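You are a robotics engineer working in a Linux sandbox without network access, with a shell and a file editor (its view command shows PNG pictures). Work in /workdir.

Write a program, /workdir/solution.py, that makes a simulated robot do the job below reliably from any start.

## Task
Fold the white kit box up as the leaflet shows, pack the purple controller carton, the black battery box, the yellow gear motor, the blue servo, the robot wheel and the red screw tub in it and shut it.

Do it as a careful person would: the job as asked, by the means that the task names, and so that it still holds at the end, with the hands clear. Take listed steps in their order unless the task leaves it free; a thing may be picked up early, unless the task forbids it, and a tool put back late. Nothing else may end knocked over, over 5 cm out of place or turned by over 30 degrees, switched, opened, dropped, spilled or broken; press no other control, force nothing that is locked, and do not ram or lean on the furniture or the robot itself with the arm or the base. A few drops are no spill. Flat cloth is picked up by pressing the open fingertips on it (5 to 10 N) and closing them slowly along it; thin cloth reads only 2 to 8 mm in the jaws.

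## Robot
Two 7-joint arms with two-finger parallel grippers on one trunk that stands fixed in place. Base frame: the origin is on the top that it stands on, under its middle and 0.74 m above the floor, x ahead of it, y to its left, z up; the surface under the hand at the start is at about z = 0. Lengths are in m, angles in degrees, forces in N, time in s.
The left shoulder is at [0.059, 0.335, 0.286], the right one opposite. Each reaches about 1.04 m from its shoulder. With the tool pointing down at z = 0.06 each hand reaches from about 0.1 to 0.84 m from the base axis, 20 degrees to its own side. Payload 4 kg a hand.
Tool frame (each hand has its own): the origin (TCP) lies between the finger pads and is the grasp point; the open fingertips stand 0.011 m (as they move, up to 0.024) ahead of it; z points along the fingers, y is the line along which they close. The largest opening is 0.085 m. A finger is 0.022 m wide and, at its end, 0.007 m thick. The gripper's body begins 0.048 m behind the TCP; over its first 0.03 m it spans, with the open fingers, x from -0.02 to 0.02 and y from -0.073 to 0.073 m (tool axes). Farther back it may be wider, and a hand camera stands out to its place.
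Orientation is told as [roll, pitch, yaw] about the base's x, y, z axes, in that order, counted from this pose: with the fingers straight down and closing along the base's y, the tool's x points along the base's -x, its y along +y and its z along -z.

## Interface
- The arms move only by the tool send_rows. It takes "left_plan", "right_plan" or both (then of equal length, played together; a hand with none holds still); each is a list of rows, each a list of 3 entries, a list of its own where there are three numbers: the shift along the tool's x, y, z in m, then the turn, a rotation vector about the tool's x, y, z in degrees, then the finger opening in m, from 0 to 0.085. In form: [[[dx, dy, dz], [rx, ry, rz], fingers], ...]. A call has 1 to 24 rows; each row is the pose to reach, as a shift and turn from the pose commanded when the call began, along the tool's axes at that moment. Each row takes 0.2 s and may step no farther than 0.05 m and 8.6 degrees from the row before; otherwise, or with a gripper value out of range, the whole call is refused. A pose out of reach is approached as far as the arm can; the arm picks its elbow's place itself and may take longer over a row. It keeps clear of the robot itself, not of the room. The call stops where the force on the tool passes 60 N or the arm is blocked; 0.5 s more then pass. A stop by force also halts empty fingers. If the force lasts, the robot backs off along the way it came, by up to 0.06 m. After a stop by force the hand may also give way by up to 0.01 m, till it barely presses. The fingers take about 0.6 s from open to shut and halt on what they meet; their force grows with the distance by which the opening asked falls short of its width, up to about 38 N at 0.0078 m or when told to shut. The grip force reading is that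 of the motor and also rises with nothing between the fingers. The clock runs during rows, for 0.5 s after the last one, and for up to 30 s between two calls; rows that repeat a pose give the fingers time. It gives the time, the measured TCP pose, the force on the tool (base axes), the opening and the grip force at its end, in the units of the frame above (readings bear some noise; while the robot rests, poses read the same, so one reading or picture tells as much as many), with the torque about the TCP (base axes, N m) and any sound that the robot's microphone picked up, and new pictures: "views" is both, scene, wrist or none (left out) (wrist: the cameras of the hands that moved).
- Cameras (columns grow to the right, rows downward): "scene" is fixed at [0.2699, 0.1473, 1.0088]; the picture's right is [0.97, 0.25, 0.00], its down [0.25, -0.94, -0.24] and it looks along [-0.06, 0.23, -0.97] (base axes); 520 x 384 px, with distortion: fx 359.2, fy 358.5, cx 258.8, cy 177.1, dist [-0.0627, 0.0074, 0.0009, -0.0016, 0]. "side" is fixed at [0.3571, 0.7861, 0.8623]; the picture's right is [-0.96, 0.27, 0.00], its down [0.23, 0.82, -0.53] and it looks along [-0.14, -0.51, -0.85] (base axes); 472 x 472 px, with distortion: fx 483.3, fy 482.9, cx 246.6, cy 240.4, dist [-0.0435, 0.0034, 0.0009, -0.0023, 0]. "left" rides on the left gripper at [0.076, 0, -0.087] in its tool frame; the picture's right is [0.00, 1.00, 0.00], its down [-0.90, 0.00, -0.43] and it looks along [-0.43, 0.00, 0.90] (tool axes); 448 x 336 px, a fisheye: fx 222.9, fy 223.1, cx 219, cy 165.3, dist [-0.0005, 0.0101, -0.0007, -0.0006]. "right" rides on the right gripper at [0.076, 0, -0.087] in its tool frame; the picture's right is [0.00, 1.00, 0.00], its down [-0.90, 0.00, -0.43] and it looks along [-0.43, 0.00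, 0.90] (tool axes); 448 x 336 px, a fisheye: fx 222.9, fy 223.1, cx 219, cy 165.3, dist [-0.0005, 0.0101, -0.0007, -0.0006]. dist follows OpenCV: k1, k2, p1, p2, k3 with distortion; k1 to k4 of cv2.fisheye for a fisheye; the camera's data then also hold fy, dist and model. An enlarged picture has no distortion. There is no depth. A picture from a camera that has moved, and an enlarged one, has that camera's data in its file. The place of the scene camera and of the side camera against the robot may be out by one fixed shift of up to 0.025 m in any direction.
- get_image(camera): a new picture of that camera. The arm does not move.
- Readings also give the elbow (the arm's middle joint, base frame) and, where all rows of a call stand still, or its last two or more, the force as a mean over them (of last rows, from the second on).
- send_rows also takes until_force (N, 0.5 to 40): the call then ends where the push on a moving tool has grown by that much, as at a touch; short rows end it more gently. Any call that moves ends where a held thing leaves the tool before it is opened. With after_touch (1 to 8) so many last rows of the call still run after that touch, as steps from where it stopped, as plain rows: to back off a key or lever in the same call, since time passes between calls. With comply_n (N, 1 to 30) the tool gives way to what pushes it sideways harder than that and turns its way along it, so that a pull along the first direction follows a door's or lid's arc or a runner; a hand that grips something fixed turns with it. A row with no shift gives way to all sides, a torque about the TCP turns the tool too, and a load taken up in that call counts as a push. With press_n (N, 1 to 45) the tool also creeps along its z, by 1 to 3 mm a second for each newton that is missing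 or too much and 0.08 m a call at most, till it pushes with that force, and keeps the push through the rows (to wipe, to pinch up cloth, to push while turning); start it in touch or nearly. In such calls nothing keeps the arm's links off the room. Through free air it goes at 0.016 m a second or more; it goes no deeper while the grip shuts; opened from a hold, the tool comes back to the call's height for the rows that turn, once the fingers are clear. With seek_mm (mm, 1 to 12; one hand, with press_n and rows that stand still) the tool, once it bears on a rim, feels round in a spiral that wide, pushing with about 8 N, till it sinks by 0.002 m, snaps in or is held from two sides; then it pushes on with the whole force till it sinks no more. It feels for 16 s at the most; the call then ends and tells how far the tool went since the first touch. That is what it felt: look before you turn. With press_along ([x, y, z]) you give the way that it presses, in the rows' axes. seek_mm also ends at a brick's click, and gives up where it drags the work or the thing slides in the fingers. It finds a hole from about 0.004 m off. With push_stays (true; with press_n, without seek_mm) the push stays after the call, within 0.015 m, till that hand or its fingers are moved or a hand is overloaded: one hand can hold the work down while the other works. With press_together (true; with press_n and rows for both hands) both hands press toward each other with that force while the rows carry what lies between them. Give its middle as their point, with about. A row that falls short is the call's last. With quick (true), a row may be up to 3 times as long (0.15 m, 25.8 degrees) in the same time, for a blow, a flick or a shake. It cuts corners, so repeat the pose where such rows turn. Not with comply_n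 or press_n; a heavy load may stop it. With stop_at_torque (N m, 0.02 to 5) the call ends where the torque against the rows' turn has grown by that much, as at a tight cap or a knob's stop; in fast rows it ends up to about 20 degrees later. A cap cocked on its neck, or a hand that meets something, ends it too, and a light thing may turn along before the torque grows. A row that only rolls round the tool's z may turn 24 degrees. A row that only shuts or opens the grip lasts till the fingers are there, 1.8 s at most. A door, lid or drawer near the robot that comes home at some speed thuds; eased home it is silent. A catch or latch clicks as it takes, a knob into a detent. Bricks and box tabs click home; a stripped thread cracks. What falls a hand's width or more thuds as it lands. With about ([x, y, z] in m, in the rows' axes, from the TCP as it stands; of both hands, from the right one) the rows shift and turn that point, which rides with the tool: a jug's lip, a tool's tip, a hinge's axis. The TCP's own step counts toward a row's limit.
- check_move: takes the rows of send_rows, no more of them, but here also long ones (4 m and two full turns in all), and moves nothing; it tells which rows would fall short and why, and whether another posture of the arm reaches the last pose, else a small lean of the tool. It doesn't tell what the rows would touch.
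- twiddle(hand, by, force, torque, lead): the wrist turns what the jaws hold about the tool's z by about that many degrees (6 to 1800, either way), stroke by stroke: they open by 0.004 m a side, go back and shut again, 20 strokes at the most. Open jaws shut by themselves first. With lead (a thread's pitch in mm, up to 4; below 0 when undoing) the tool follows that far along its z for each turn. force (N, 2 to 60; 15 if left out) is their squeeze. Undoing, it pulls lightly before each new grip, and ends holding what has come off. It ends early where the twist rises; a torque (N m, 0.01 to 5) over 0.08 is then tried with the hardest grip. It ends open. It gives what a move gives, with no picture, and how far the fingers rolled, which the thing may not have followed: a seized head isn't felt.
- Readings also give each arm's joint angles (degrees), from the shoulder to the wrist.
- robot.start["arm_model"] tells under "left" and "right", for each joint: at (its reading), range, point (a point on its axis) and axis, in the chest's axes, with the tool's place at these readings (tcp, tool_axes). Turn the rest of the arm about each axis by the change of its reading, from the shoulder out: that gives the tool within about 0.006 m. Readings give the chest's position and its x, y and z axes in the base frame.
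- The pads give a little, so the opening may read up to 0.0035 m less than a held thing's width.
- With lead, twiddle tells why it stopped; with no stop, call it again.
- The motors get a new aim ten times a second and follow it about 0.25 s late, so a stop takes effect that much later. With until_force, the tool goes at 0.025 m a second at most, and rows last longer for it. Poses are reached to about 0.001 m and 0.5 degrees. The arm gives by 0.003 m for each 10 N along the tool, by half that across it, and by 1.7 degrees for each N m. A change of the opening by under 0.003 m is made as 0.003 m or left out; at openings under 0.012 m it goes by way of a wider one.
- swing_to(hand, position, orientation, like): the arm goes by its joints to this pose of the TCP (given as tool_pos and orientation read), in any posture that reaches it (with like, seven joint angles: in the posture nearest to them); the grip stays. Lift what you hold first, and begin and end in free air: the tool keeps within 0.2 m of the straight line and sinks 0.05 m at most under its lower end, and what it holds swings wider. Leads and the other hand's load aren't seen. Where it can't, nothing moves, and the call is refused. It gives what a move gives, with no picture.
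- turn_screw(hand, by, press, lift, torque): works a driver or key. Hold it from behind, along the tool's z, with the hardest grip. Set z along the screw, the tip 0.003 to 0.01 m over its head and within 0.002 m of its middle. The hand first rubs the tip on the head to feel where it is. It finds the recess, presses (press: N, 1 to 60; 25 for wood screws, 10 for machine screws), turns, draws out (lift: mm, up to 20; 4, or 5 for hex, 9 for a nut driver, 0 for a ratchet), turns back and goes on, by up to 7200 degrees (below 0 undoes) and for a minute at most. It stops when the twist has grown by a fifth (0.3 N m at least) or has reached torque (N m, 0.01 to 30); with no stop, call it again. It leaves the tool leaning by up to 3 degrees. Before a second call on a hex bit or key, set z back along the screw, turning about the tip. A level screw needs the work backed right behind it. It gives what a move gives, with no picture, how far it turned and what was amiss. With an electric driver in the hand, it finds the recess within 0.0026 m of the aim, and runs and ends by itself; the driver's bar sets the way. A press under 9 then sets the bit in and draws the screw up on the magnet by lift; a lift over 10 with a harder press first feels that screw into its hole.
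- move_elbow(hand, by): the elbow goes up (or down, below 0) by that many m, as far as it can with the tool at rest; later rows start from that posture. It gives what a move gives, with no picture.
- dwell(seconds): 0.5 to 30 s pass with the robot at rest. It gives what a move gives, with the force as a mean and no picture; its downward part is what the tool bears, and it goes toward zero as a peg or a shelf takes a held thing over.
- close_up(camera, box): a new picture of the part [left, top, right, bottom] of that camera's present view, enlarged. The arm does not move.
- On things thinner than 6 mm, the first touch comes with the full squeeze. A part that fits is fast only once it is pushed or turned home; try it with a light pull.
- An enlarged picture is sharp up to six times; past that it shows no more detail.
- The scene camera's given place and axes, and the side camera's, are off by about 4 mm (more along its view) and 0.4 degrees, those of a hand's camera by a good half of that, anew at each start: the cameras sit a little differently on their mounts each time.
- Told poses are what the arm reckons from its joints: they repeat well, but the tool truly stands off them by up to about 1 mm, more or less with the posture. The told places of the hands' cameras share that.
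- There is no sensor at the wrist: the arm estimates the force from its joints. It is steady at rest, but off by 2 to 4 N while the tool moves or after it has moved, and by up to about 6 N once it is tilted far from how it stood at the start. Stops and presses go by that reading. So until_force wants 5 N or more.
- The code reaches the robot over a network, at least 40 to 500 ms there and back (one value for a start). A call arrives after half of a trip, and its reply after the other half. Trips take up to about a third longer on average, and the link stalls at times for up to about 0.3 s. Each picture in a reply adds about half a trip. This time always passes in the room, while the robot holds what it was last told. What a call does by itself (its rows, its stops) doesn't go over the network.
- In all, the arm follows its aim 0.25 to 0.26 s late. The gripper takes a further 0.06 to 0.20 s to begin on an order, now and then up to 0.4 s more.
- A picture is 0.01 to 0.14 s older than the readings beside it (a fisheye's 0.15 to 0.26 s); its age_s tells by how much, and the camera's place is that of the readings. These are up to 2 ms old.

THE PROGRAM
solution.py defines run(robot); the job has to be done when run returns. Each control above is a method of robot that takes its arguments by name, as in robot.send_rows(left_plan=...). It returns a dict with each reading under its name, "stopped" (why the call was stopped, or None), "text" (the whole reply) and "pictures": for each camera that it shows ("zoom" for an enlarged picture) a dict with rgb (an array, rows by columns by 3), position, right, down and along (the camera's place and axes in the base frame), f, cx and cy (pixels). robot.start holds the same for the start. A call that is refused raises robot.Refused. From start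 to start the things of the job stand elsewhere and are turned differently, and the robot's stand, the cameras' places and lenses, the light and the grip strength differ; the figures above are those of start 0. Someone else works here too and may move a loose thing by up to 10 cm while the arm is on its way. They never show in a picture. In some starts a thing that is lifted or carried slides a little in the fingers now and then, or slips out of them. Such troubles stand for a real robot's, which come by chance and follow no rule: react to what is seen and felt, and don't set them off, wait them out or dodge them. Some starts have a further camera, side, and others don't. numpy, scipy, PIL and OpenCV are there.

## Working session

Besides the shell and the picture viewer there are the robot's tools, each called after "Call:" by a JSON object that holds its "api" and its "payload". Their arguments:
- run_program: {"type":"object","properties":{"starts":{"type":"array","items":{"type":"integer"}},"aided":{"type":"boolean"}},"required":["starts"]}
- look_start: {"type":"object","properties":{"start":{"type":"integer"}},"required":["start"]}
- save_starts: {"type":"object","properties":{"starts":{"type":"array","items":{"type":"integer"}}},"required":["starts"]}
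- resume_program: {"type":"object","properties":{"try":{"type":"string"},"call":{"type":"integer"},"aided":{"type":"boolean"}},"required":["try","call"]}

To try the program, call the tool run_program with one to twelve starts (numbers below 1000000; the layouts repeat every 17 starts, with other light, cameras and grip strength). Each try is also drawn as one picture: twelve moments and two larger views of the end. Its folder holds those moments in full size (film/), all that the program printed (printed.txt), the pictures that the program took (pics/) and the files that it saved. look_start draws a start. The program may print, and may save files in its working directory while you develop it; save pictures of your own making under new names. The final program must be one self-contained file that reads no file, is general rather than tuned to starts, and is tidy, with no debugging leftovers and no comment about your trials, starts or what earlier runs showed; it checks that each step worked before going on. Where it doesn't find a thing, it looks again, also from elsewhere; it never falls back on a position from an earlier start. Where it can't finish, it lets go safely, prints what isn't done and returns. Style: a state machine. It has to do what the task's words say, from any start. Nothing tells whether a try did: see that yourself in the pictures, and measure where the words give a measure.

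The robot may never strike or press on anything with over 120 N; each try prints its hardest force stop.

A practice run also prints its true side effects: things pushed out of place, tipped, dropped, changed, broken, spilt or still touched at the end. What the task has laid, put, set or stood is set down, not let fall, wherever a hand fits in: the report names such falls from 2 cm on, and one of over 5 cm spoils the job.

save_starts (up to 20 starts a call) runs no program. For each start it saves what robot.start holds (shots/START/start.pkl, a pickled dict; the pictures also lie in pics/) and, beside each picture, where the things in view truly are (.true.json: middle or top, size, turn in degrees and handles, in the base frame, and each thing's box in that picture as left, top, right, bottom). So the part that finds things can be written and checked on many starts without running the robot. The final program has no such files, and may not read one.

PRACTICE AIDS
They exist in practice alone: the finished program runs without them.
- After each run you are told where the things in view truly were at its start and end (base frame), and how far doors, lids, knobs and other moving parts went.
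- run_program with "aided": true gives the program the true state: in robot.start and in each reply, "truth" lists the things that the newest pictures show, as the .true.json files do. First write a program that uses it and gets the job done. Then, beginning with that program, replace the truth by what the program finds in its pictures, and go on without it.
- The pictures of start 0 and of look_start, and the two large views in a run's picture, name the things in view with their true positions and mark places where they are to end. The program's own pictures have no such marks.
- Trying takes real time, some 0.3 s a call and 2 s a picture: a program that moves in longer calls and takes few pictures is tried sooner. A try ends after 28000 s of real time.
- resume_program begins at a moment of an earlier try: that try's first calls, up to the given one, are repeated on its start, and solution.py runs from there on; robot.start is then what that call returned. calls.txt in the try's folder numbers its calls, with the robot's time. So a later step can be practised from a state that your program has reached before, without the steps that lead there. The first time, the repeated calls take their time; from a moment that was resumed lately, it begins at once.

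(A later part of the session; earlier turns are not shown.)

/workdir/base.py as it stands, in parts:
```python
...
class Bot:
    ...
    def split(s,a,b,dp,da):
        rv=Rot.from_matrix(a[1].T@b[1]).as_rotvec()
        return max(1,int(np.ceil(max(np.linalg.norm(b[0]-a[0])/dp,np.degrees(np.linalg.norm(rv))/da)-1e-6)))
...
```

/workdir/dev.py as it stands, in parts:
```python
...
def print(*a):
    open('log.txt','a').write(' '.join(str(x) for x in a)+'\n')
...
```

View /workdir/v/a.png

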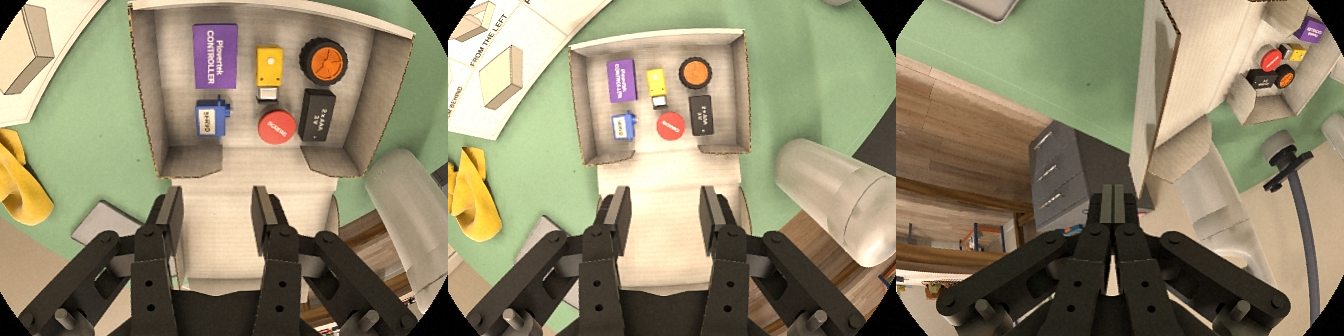

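Call:
{"api": "run_program", "payload": {"starts": [231,232,233,234,235,236]}}

```text
start 231: the program ran to its end; ended at 885 s after 431 calls; force stops 0; side effects: none; picture: runs/084_start231/film.png
truly, at the start (base frame, m): white kit box middle [0.141, 0.177, 0.001], turned -12.0 degrees; purple controller carton middle [0.115, -0.169, 0.013], turned 89.0 degrees; white kit box inside top [0.141, 0.178, 0.002], turned -12.0 degrees; black battery box middle [0.118, -0.081, 0.013], turned 86.0 degrees; yellow gear motor middle [0.191, -0.172, 0.014], turned 90.0 degrees; blue servo middle [0.192, -0.084, 0.012], turned 87.0 degrees; robot wheel middle [0.267, -0.175, 0.013], turned 91.0 degrees; red screw tub middle [0.27, -0.087, 0.014], turned 88.0 degrees; white kit box right front ear middle [0.244, 0.051, 0.001], turned to -0.0 degrees (shut 90.0, open 0.0); white kit box right side middle [0.265, 0.15, 0.001], turned to 0.0 degrees (shut 90.0, open 0.0); goods tray middle [0.193, -0.128, 0.005], turned 88.0 degrees; white kit box right back ear middle [0.286, 0.249, 0.001], turned to 0.0 degrees (shut 90.0, open 0.0); white kit box front wall middle [0.119, 0.078, 0.001], turned to -0.0 degrees (shut 90.0, open 0.0); white kit box wall top middle [0.113, 0.05, 0.001], turned to -0.0 degrees (shut 90.0, open 0.0); white kit box inner wall middle [0.107, 0.022, 0.001], turned to -0.0 degrees (shut 90.0, open 0.0); white kit box back wall middle [0.162, 0.276, 0.001], turned to -0.0 degrees (shut 90.0, open 0.0)
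truly, at the end (base frame, m): white kit box wall top middle [0.263, 0.178, 0.054], turned to 94.0 degrees (shut 90.0, open 0.0); white kit box lid flap middle [0.263, 0.184, 0.035], turned to 88.9 degrees (shut 90.0, open 0.0); white kit box front wall middle [0.264, 0.175, 0.028], turned to 89.5 degrees (shut 90.0, open 0.0); white kit box lid middle [0.254, 0.255, 0.056], turned to 90.8 degrees (shut 90.0, open 0.0); white kit box right lid wing middle [0.35, 0.263, 0.035], turned to 92.1 degrees (shut 90.0, open 0.0); white kit box left lid wing middle [0.158, 0.239, 0.035], turned to 92.0 degrees (shut 90.0, open 0.0); white kit box right side middle [0.355, 0.262, 0.028], turned to 89.6 degrees (shut 90.0, open 0.0); white kit box back wall middle [0.245, 0.325, 0.028], turned to 87.9 degrees (shut 90.0, open 0.0); white kit box left side middle [0.154, 0.237, 0.028], turned to 89.6 degrees (shut 90.0, open 0.0); goods tray middle [0.193, -0.128, 0.005], turned 88.0 degrees; box leaflet middle [-0.17, 0.296, 0.133], turned 101.0 degrees
truly, parts that move: white kit box right front ear turns from 90 (shut) to 0 (open) degrees: -0 at the start, -74 to 172 on the way, 89.6 at the end; white kit box right side turns from 90 (shut) to 0 (open) degrees: 0 at the start, 0 to 164.5 on the way, 89.6 at the end; white kit box right back ear turns from 90 (shut) to 0 (open) degrees: 0 at the start, -80.1 to 172 on the way, 93.7 at the end; white kit box front wall turns from 90 (shut) to 0 (open) degrees: -0 at the start, -0 to 90.5 on the way, 89.5 at the end; white kit box wall top turns from 90 (shut) to 0 (open) degrees: -0 at the start, -0 to 95.5 on the way, 94 at the end; white kit box inner wall turns from 90 (shut) to 0 (open) degrees: -0 at the start, -0 to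 125.7 on the way, 85.2 at the end; white kit box back wall turns from 90 (shut) to 0 (open) degrees: -0 at the start, -0.2 to 90.5 on the way, 87.9 at the end; white kit box right lid wing turns from 90 (shut) to 0 (open) degrees: 0 at the start, 0 to 172 on the way, 92.1 at the end
The box is folded, packed and shut.

start 232: the program ran to its end; ended at 1192 s after 501 calls; force stops 0; side effects: none; picture: runs/084_start232/film.png
truly, at the start (base frame, m): white kit box middle [0.219, 0.214, 0.001], turned 124.0 degrees; purple controller carton middle [0.482, 0.481, 0.013], turned -143.0 degrees; white kit box inside top [0.218, 0.213, 0.002], turned 124.0 degrees; black battery box middle [0.411, 0.43, 0.013], turned -146.0 degrees; yellow gear motor middle [0.438, 0.543, 0.014], turned -142.0 degrees; blue servo middle [0.367, 0.49, 0.012], turned -145.0 degrees; robot wheel middle [0.393, 0.605, 0.013], turned -141.0 degrees; red screw tub middle [0.322, 0.553, 0.014], turned -144.0 degrees; box leaflet middle [0.381, -0.032, 0.133], turned -130.0 degrees; white kit box left side middle [0.291, 0.108, 0.001], turned to 0.0 degrees (shut 90.0, open 0.0); white kit box left front ear middle [0.374, 0.166, 0.001], turned to -0.0 degrees (shut 90.0, open 0.0); goods tray middle [0.402, 0.517, 0.005], turned -144.0 degrees; white kit box left back ear middle [0.208, 0.052, 0.001], turned to 0.0 degrees (shut 90.0, open 0.0); white kit box front wall middle [0.302, 0.271, 0.001], turned to -0.0 degrees (shut 90.0, open 0.0); white kit box wall top middle [0.326, 0.287, 0.001], turned to -0.0 degrees (shut 90.0, open 0.0); white kit box inner wall middle [0.349, 0.303, 0.001], turned to -0.0 degrees (shut 90.0, open 0.0)
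truly, at the end (base frame, m): white kit box middle [0.193, 0.133, 0.001], turned -16.0 degrees; white kit box wall top middle [0.173, 0.064, 0.054], turned to 89.0 degrees (shut 90.0, open 0.0); white kit box lid flap middle [0.175, 0.07, 0.032], turned to 88.3 degrees (shut 90.0, open 0.0); white kit box front wall middle [0.173, 0.061, 0.028], turned to 89.5 degrees (shut 90.0, open 0.0); white kit box inner wall middle [0.174, 0.066, 0.028], turned to 90.2 degrees (shut 90.0, open 0.0); white kit box right front ear middle [0.242, 0.044, 0.027], turned to 89.6 degrees (shut 90.0, open 0.0); white kit box left front ear middle [0.104, 0.084, 0.028], turned to 89.6 degrees (shut 90.0, open 0.0); white kit box lid middle [0.195, 0.138, 0.054], turned to 91.6 degrees (shut 90.0, open 0.0); white kit box right lid wing middle [0.286, 0.108, 0.034], turned to 92.8 degrees (shut 90.0, open 0.0); white kit box right side middle [0.29, 0.106, 0.028], turned to 89.7 degrees (shut 90.0, open 0.0); white kit box left lid wing middle [0.101, 0.162, 0.034], turned to 92.5 degrees (shut 90.0, open 0.0); white kit box back wall middle [0.214, 0.206, 0.028], turned to 88.1 degrees (shut 90.0, open 0.0); white kit box left side middle [0.096, 0.161, 0.028], turned to 89.2 degrees (shut 90.0, open 0.0); box leaflet middle [0.381, -0.032, 0.133], turned -130.0 degrees; goods tray middle [0.402, 0.517, 0.005], turned -144.0 degrees; yellow polishing cloth middle [0.624, 0.309, 0.018], its own corners [[0.663, 0.242, 0.001], [0.733, 0.291, 0.007], [0.549, 0.353, 0.001], [0.529, 0.226, 0.001]], 29% lying open
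truly, parts that move: white kit box left side turns from 90 (shut) to 0 (open) degrees: 0 at the start, 0 to 164.5 on the way, 89.2 at the end; white kit box left front ear turns from 90 (shut) to 0 (open) degrees: -0 at the start, -74.3 to 172 on the way, 89.6 at the end; white kit box left back ear turns from 90 (shut) to 0 (open) degrees: 0 at the start, -80.5 to 172 on the way, 93.8 at the end; white kit box front wall turns from 90 (shut) to 0 (open) degrees: -0 at the start, -0.2 to 90.5 on the way, 89.5 at the end; white kit box wall top turns from 90 (shut) to 0 (open) degrees: -0 at the start, -0.1 to 90.6 on the way, 89 at the end; white kit box inner wall turns from 90 (shut) to 0 (open) degrees: -0 at the start, -0.1 to 126.6 on the way, 90.2 at the end; white kit box right front ear turns from 90 (shut) to 0 (open) degrees: -0 at the start, -75.9 to 172 on the way, 89.6 at the end; white kit box back wall turns from 90 (shut) to 0 (open) degrees: -0 at the start, -0.6 to 90.5 on the way, 88.1 at the end
The box is folded, packed and shut.

start 233: the program ran to its end; ended at 1542 s after 689 calls; force stops 0; side effects: none; picture: runs/084_start233/film.png
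truly, at the start (base frame, m): white kit box middle [0.108, 0.122, 0.001], turned 124.0 degrees; purple controller carton middle [0.405, 0.376, 0.013], turned -133.0 degrees; white kit box inside top [0.107, 0.121, 0.002], turned 124.0 degrees; black battery box middle [0.344, 0.313, 0.013], turned -136.0 degrees; yellow gear motor middle [0.35, 0.429, 0.014], turned -132.0 degrees; blue servo middle [0.291, 0.364, 0.012], turned -135.0 degrees; robot wheel middle [0.295, 0.482, 0.013], turned -131.0 degrees; red screw tub middle [0.234, 0.418, 0.014], turned -134.0 degrees; box leaflet middle [0.257, -0.102, 0.133], turned -146.0 degrees; white kit box left front ear middle [0.264, 0.073, 0.001], turned to -0.0 degrees (shut 90.0, open 0.0); goods tray middle [0.32, 0.397, 0.005], turned -134.0 degrees; white kit box left side middle [0.18, 0.016, 0.001], turned to 0.0 degrees (shut 90.0, open 0.0); white kit box inner wall middle [0.24, 0.211, 0.001], turned to -0.0 degrees (shut 90.0, open 0.0); white kit box wall top middle [0.216, 0.195, 0.001], turned to -0.0 degrees (shut 90.0, open 0.0); white kit box front wall middle [0.192, 0.179, 0.001], turned to -0.0 degrees (shut 90.0, open 0.0); yellow polishing cloth middle [0.554, 0.238, 0.018], its own corners [[0.592, 0.172, 0.001], [0.662, 0.221, 0.007], [0.478, 0.282, 0.001], [0.459, 0.156, 0.001]], 29% lying open
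truly, at the end (base frame, m): white kit box wall top middle [0.011, 0.125, 0.054], turned to 91.6 degrees (shut 90.0, open 0.0); white kit box front wall middle [0.013, 0.124, 0.028], turned to 89.5 degrees (shut 90.0, open 0.0); white kit box lid flap middle [0.006, 0.129, 0.032], turned to 87.8 degrees (shut 90.0, open 0.0); white kit box inner wall middle [0.009, 0.127, 0.028], turned to 87.6 degrees (shut 90.0, open 0.0); white kit box lid middle [-0.05, 0.173, 0.054], turned to 92.1 degrees (shut 90.0, open 0.0); white kit box right lid wing middle [0.012, 0.247, 0.033], turned to 91.8 degrees (shut 90.0, open 0.0); white kit box back wall middle [-0.105, 0.217, 0.028], turned to 87.9 degrees (shut 90.0, open 0.0); white kit box right side middle [0.017, 0.25, 0.028], turned to 89.7 degrees (shut 90.0, open 0.0); white kit box left side middle [-0.109, 0.091, 0.028], turned to 89.8 degrees (shut 90.0, open 0.0); box leaflet middle [0.258, -0.103, 0.133], turned -146.0 degrees; goods tray middle [0.32, 0.397, 0.005], turned -134.0 degrees
truly, parts that move: white kit box left front ear turns from 90 (shut) to 0 (open) degrees: -0 at the start, -75.9 to 172 on the way, 89.6 at the end; white kit box left side turns from 90 (shut) to 0 (open) degrees: 0 at the start, 0 to 165.1 on the way, 89.8 at the end; white kit box inner wall turns from 90 (shut) to 0 (open) degrees: -0 at the start, -0 to 105.2 on the way, 87.6 at the end; white kit box wall top turns from 90 (shut) to 0 (open) degrees: -0 at the start, -0.1 to 94.3 on the way, 91.6 at the end; white kit box front wall turns from 90 (shut) to 0 (open) degrees: -0 at the start, -0 to 90.4 on the way, 89.5 at the end; white kit box back wall turns from 90 (shut) to 0 (open) degrees: -0 at the start, -0.6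 to 90.5 on the way, 87.9 at the end; white kit box right side turns from 90 (shut) to 0 (open) degrees: 0 at the start, 0 to 163.9 on the way, 89.7 at the end; white kit box left back ear turns from 90 (shut) to 0 (open) degrees: 0 at the start, -82 to 172 on the way, 91 at the end
The box is folded, packed and shut.

start 234: the program ran to its end; ended at 1211 s after 594 calls; force stops 0; side effects: none; picture: runs/084_start234/film.png
truly, at the start (base frame, m): white kit box middle [0.116, 0.126, 0.001], turned 113.0 degrees; purple controller carton middle [0.416, 0.439, 0.013], turned -118.0 degrees; white kit box inside top [0.115, 0.125, 0.002], turned 113.0 degrees; black battery box middle [0.373, 0.362, 0.013], turned -121.0 degrees; yellow gear motor middle [0.35, 0.476, 0.014], turned -117.0 degrees; blue servo middle [0.308, 0.398, 0.012], turned -120.0 degrees; robot wheel middle [0.283, 0.513, 0.013], turned -116.0 degrees; red screw tub middle [0.24, 0.436, 0.014], turned -119.0 degrees; box leaflet middle [0.365, -0.054, 0.133], turned -135.0 degrees; white kit box left front ear middle [0.259, 0.048, 0.001], turned to -0.0 degrees (shut 90.0, open 0.0); goods tray middle [0.328, 0.437, 0.005], turned -119.0 degrees; white kit box left side middle [0.166, 0.008, 0.001], turned to 0.0 degrees (shut 90.0, open 0.0); white kit box inner wall middle [0.263, 0.187, 0.001], turned to -0.0 degrees (shut 90.0, open 0.0); white kit box wall top middle [0.236, 0.176, 0.001], turned to -0.0 degrees (shut 90.0, open 0.0); white kit box front wall middle [0.21, 0.165, 0.001], turned to -0.0 degrees (shut 90.0, open 0.0); yellow polishing cloth middle [0.554, 0.238, 0.018], its own corners [[0.592, 0.172, 0.001], [0.662, 0.221, 0.007],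 [0.478, 0.282, 0.001], [0.459, 0.156, 0.001]], 29% lying open
truly, at the end (base frame, m): white kit box wall top middle [0.068, 0.162, 0.054], turned to 90.5 degrees (shut 90.0, open 0.0); white kit box front wall middle [0.071, 0.162, 0.028], turned to 89.5 degrees (shut 90.0, open 0.0); white kit box lid flap middle [0.062, 0.163, 0.031], turned to 88.2 degrees (shut 90.0, open 0.0); white kit box inner wall middle [0.065, 0.162, 0.028], turned to 88.7 degrees (shut 90.0, open 0.0); white kit box lid middle [-0.009, 0.167, 0.054], turned to 91.7 degrees (shut 90.0, open 0.0); white kit box right lid wing middle [0.0, 0.263, 0.033], turned to 91.9 degrees (shut 90.0, open 0.0); white kit box back wall middle [-0.079, 0.171, 0.028], turned to 88.4 degrees (shut 90.0, open 0.0); white kit box left side middle [-0.01, 0.065, 0.028], turned to 89.3 degrees (shut 90.0, open 0.0); white kit box right side middle [0.002, 0.267, 0.028], turned to 89.9 degrees (shut 90.0, open 0.0); box leaflet middle [0.365, -0.054, 0.133], turned -135.0 degrees; goods tray middle [0.328, 0.438, 0.005], turned -119.0 degrees
truly, parts that move: white kit box left front ear turns from 90 (shut) to 0 (open) degrees: -0 at the start, -75.6 to 172 on the way, 89.6 at the end; white kit box left side turns from 90 (shut) to 0 (open) degrees: 0 at the start, 0 to 165.1 on the way, 89.3 at the end; white kit box inner wall turns from 90 (shut) to 0 (open) degrees: -0 at the start, -0 to 106 on the way, 88.7 at the end; white kit box wall top turns from 90 (shut) to 0 (open) degrees: -0 at the start, -0 to 93.1 on the way, 90.5 at the end; white kit box front wall turns from 90 (shut) to 0 (open) degrees: -0 at the start, -0 to 90.5 on the way, 89.5 at the end; white kit box back wall turns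 from 90 (shut) to 0 (open) degrees: -0 at the start, -0.3 to 90.5 on the way, 88.4 at the end; white kit box right side turns from 90 (shut) to 0 (open) degrees: 0 at the start, 0 to 164.2 on the way, 89.9 at the end; white kit box left back ear turns from 90 (shut) to 0 (open) degrees: 0 at the start, -82 to 172 on the way, 90.5 at the end
inner wall: stopped (right hand): the arm was blocked (upper arm on something outside); the commanded pose is now the measured one
The box is folded, packed and shut.

start 235: the program ran to its end; ended at 923 s after 459 calls; force stops 0; side effects: none; picture: runs/084_start235/film.png
truly, at the start (base frame, m): white kit box middle [0.274, 0.33, 0.001], turned 124.0 degrees; purple controller carton middle [0.538, 0.54, 0.013], turned -149.0 degrees; white kit box inside top [0.273, 0.33, 0.002], turned 124.0 degrees; black battery box middle [0.462, 0.496, 0.013], turned -152.0 degrees; yellow gear motor middle [0.501, 0.606, 0.014], turned -148.0 degrees; blue servo middle [0.425, 0.56, 0.012], turned -151.0 degrees; robot wheel middle [0.463, 0.672, 0.013], turned -147.0 degrees; red screw tub middle [0.386, 0.628, 0.014], turned -150.0 degrees; box leaflet middle [0.43, 0.055, 0.133], turned -137.0 degrees; goods tray middle [0.462, 0.584, 0.005], turned -150.0 degrees; white kit box inner wall middle [0.405, 0.419, 0.001], turned to -0.0 degrees (shut 90.0, open 0.0); white kit box wall top middle [0.382, 0.403, 0.001], turned to -0.0 degrees (shut 90.0, open 0.0); white kit box left side middle [0.345, 0.225, 0.001], turned to 0.0 degrees (shut 90.0, open 0.0); white kit box right front ear middle [0.287, 0.493, 0.001], turned to -0.0 degrees (shut 90.0, open 0.0); white kit box front wall middle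 [0.358, 0.387, 0.001], turned to -0.0 degrees (shut 90.0, open 0.0); white kit box left front ear middle [0.429, 0.282, 0.001], turned to -0.0 degrees (shut 90.0, open 0.0)
truly, at the end (base frame, m): white kit box middle [0.241, 0.216, 0.001], turned 0.0 degrees; white kit box wall top middle [0.241, 0.144, 0.054], turned to 93.0 degrees (shut 90.0, open 0.0); white kit box lid flap middle [0.241, 0.15, 0.035], turned to 89.1 degrees (shut 90.0, open 0.0); white kit box front wall middle [0.241, 0.142, 0.028], turned to 89.5 degrees (shut 90.0, open 0.0); white kit box inner wall middle [0.241, 0.147, 0.028], turned to 86.2 degrees (shut 90.0, open 0.0); white kit box right front ear middle [0.313, 0.144, 0.027], turned to 89.6 degrees (shut 90.0, open 0.0); white kit box lid middle [0.241, 0.222, 0.056], turned to 90.6 degrees (shut 90.0, open 0.0); box leaflet middle [0.43, 0.055, 0.133], turned -137.0 degrees; white kit box right lid wing middle [0.338, 0.218, 0.035], turned to 92.0 degrees (shut 90.0, open 0.0); white kit box back wall middle [0.241, 0.292, 0.028], turned to 87.8 degrees (shut 90.0, open 0.0); white kit box right side middle [0.342, 0.217, 0.028], turned to 89.7 degrees (shut 90.0, open 0.0); white kit box left side middle [0.14, 0.216, 0.028], turned to 89.5 degrees (shut 90.0, open 0.0); goods tray middle [0.462, 0.584, 0.005], turned -150.0 degrees
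truly, parts that move: white kit box inner wall turns from 90 (shut) to 0 (open) degrees: -0 at the start, -0 to 105.3 on the way, 86.2 at the end; white kit box wall top turns from 90 (shut) to 0 (open) degrees: -0 at the start, -0 to 93.1 on the way, 93 at the end; white kit box left side turns from 90 (shut) to 0 (open) degrees: 0 at the start, 0 to 164 on the way, 89.5 at the end; white kit box right front ear turns from 90 (shut) to 0 (open) degrees: -0 at the start, -76.4 to 172 on the way, 89.6 at the end; white kit box front wall turns from 90 (shut) to 0 (open) degrees: -0 at the start, -0 to 90.5 on the way, 89.5 at the end; white kit box left front ear turns from 90 (shut) to 0 (open) degrees: -0 at the start, -73.1 to 172 on the way, 89.6 at the end; white kit box left back ear turns from 90 (shut) to 0 (open) degrees: 0 at the start, -78.2 to 172 on the way, 91.7 at the end; white kit box back wall turns from 90 (shut) to 0 (open) degrees: -0 at the start, -0.6 to 90.5 on the way, 87.8 at the end
The box is folded, packed and shut.

start 236: the program ran to its end; ended at 1042 s after 481 calls; force stops 1, the hardest at 60 N; side effects: none; picture: runs/084_start236/film.png
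truly, at the start (base frame, m): white kit box middle [0.321, 0.37, 0.001], turned 144.0 degrees; purple controller carton middle [0.617, 0.6, 0.013], turned -147.0 degrees; white kit box inside top [0.32, 0.369, 0.002], turned 144.0 degrees; black battery box middle [0.542, 0.554, 0.013], turned -150.0 degrees; yellow gear motor middle [0.577, 0.665, 0.014], turned -146.0 degrees; blue servo middle [0.503, 0.617, 0.012], turned -149.0 degrees; robot wheel middle [0.536, 0.729, 0.013], turned -145.0 degrees; red screw tub middle [0.462, 0.683, 0.014], turned -148.0 degrees; box leaflet middle [0.44, 0.11, 0.133], turned -129.0 degrees; white kit box left lid wing middle [0.298, 0.137, 0.001], turned to 0.0 degrees (shut 90.0, open 0.0); white kit box left back ear middle [0.365, 0.214, 0.001], turned to 0.0 degrees (shut 90.0, open 0.0); white kit box wall top middle [0.398, 0.475, 0.001], turned to -0.0 degrees (shut 90.0, open 0.0); white kit box inner wall middle [0.414, 0.498, 0.001], turned to -0.0 degrees (shut 90.0, open 0.0); white kit box front wall middle [0.381, 0.452, 0.001], turned to -0.0 degrees (shut 90.0, open 0.0); white kit box right front ear middle [0.278, 0.527, 0.001], turned to -0.0 degrees (shut 90.0, open 0.0); white kit box lid middle [0.204, 0.21, 0.001], turned to 0.0 degrees (shut 90.0, open 0.0)
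truly, at the end (base frame, m): white kit box wall top middle [0.28, 0.279, 0.054], turned to 89.6 degrees (shut 90.0, open 0.0); white kit box front wall middle [0.279, 0.277, 0.028], turned to 89.5 degrees (shut 90.0, open 0.0); white kit box lid flap middle [0.281, 0.285, 0.031], turned to 87.6 degrees (shut 90.0, open 0.0); white kit box inner wall middle [0.28, 0.282, 0.028], turned to 89.6 degrees (shut 90.0, open 0.0); white kit box lid middle [0.296, 0.355, 0.054], turned to 92.2 degrees (shut 90.0, open 0.0); box leaflet middle [0.44, 0.11, 0.133], turned -129.0 degrees; white kit box right side middle [0.393, 0.329, 0.028], turned to 89.9 degrees (shut 90.0, open 0.0); white kit box back wall middle [0.31, 0.424, 0.028], turned to 87.8 degrees (shut 90.0, open 0.0); white kit box left lid wing middle [0.2, 0.371, 0.033], turned to 92.0 degrees (shut 90.0, open 0.0); white kit box left side middle [0.195, 0.37, 0.028], turned to 89.3 degrees (shut 90.0, open 0.0); goods tray middle [0.54, 0.642, 0.005], turned -148.0 degrees
truly, parts that move: white kit box left lid wing turns from 90 (shut) to 0 (open) degrees: 0 at the start, 0 to 172 on the way, 92 at the end; white kit box left back ear turns from 90 (shut) to 0 (open) degrees: 0 at the start, -60.7 to 172 on the way, 89.6 at the end; white kit box wall top turns from 90 (shut) to 0 (open) degrees: -0 at the start, -0 to 91.3 on the way, 89.6 at the end; white kit box inner wall turns from 90 (shut) to 0 (open) degrees: -0 at the start, -0.1 to 125.1 on the way, 89.6 at the end; white kit box front wall turns from 90 (shut) to 0 (open) degrees: -0 at the start, -0.1 to 90.5 on the way, 89.5 at the end; white kit box right front ear turns from 90 (shut) to 0 (open) degrees: -0 at the start, -75.3 to 172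 on the way, 89.6 at the end; white kit box lid turns from 90 (shut) to 0 (open) degrees: 0 at the start, -0.3 to 92.2 on the way, 92.2 at the end; white kit box back wall turns from 90 (shut) to 0 (open) degrees: -0 at the start, -0.7 to 90.5 on the way, 87.8 at the end
The box is folded, packed and shut.
```

```bash
cd /workdir && python3 q53.py 084 && python3 - <<'E'
import cv2,numpy as np
a,b=cv2.imread('v/a.png'),cv2.imread('v/b.png'); w=min(a.shape[1],b.shape[1]); cv2.imwrite('v/a.png',np.vstack([a[:,:w],b[:,:w]]))
E
python3 - <<'E'
import json,glob,os,numpy as np
# find the recovery in 234: calls around the inner wall
for s in (234,236):
    L=[l.split() for l in open(f'/workdir/runs/084_start{s}/calls.txt')]
    print(s,len(L),[l for l in L if len(l)>4][:5])
E
ls runs/084_start234/film; grep -rl "blocked" runs/0[5-8]*/printed.txt | head
```

```text
234 593 []
236 481 []
00_0s.png
01_80s.png
02_217s.png
03_352s.png
04_468s.png
05_603s.png
06_706s.png
07_788s.png
08_868s.png
09_1023s.png
10_1159s.png
11_1211s.png
runs/074_start187/printed.txt
runs/084_start234/printed.txt
```

View /workdir/v/a.png

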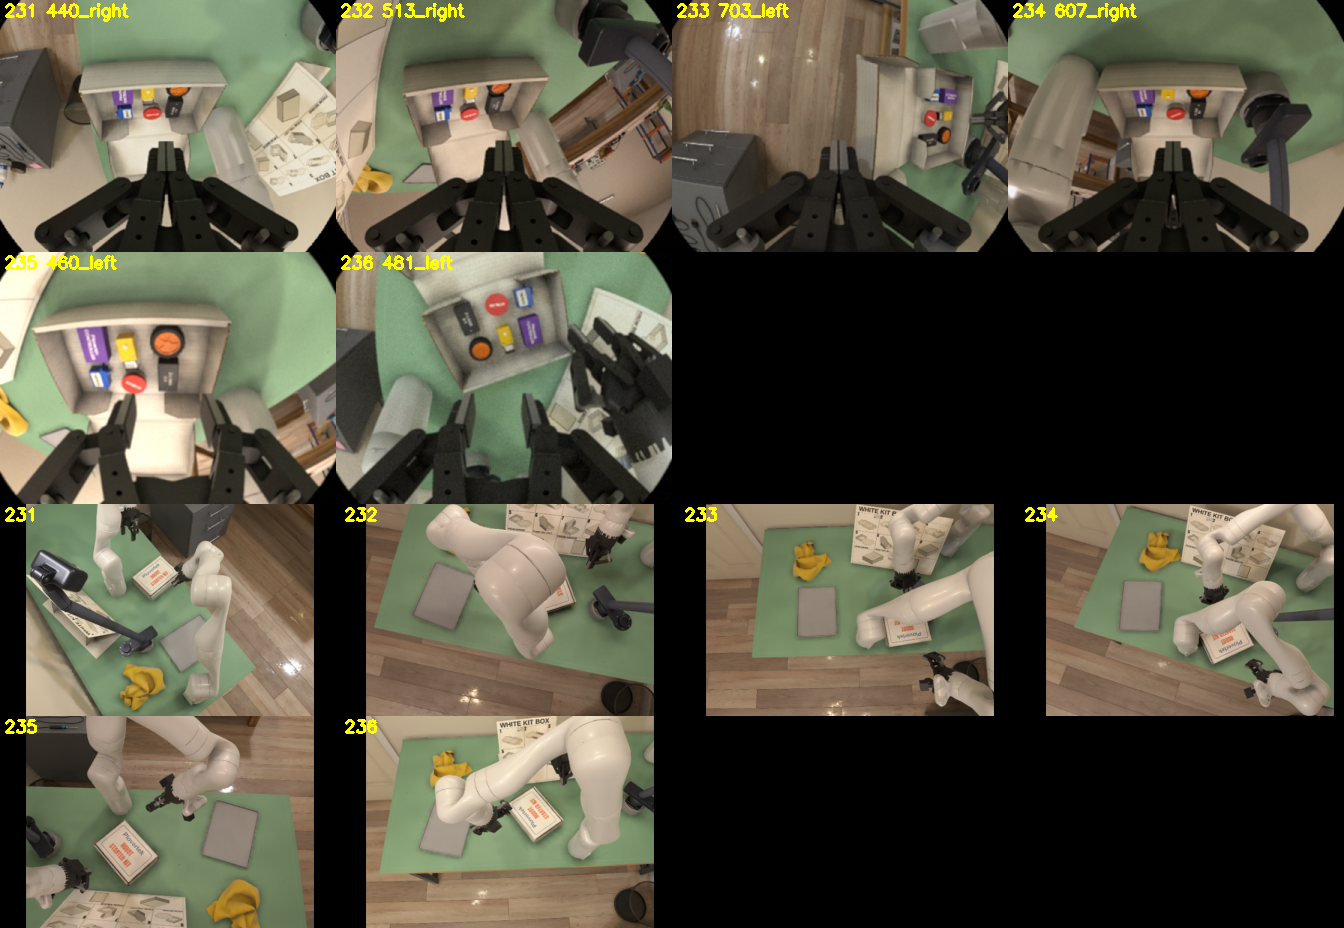

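View /workdir/runs/084_start234/film.png

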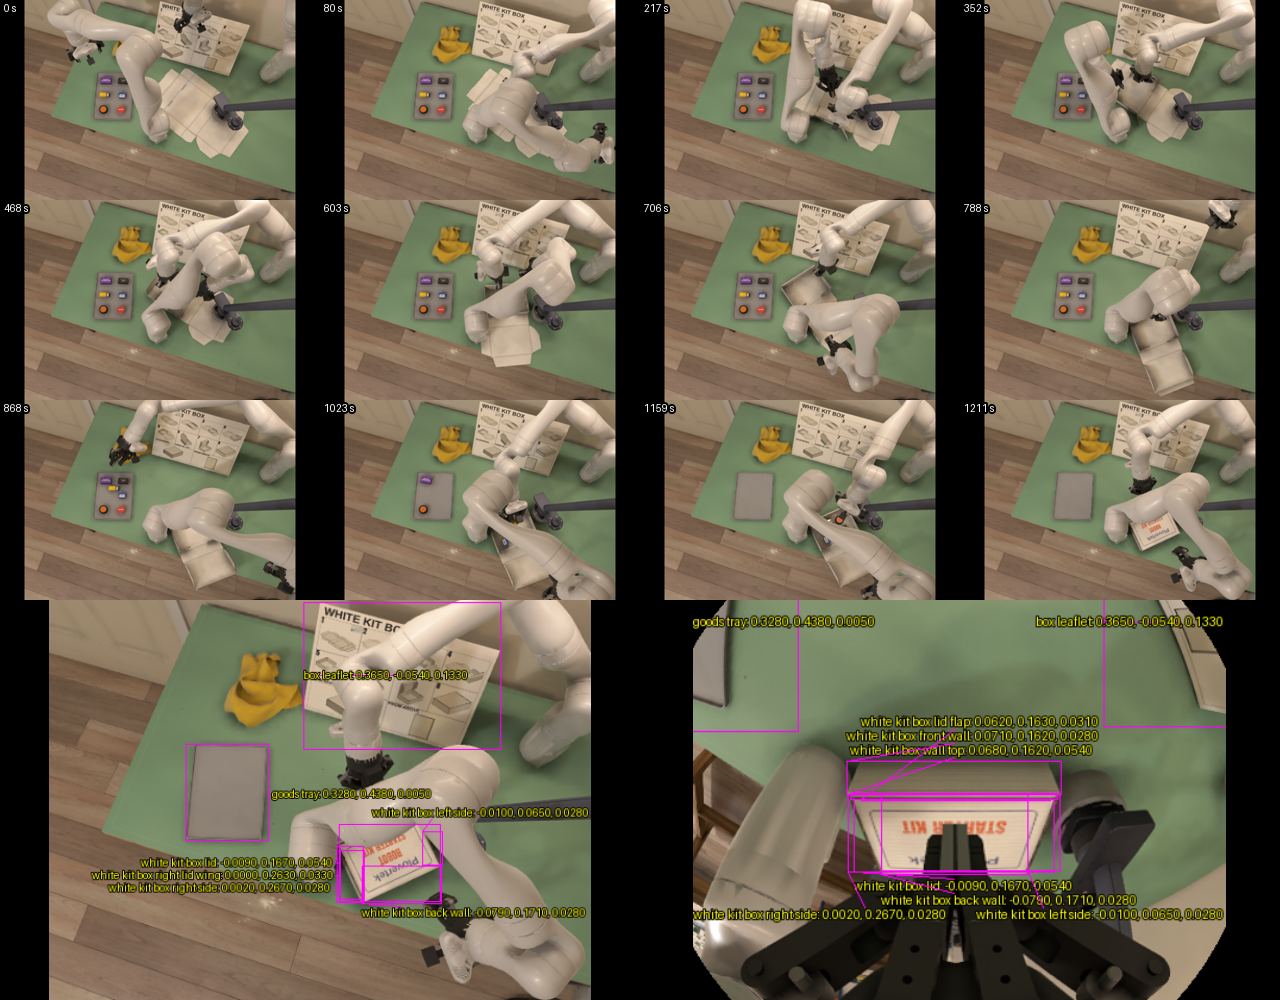

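```bash
cd /workdir && cmp solution.py runs/084_start236/solution.py && echo "same as tested"; grep -n "open(\|pickle\|truth\|imwrite\|np.load\|np.save\|\.json" solution.py; grep -n "^import\|^from" solution.py; grep -n "print(" solution.py
```

```text
same as tested
7:import collections
8:import contextlib
9:import copy
10:import itertools
11:import re
13:import cv2
14:import numpy as np
15:from scipy import ndimage, sparse, spatial
16:from scipy.spatial.transform import Rotation
2150:                print(f"{self.step or 'looking round'}: {trouble}")
2153:        print("Not done: " + ", ".join(self.todo) if self.todo else "The box is folded, packed and shut.")
```

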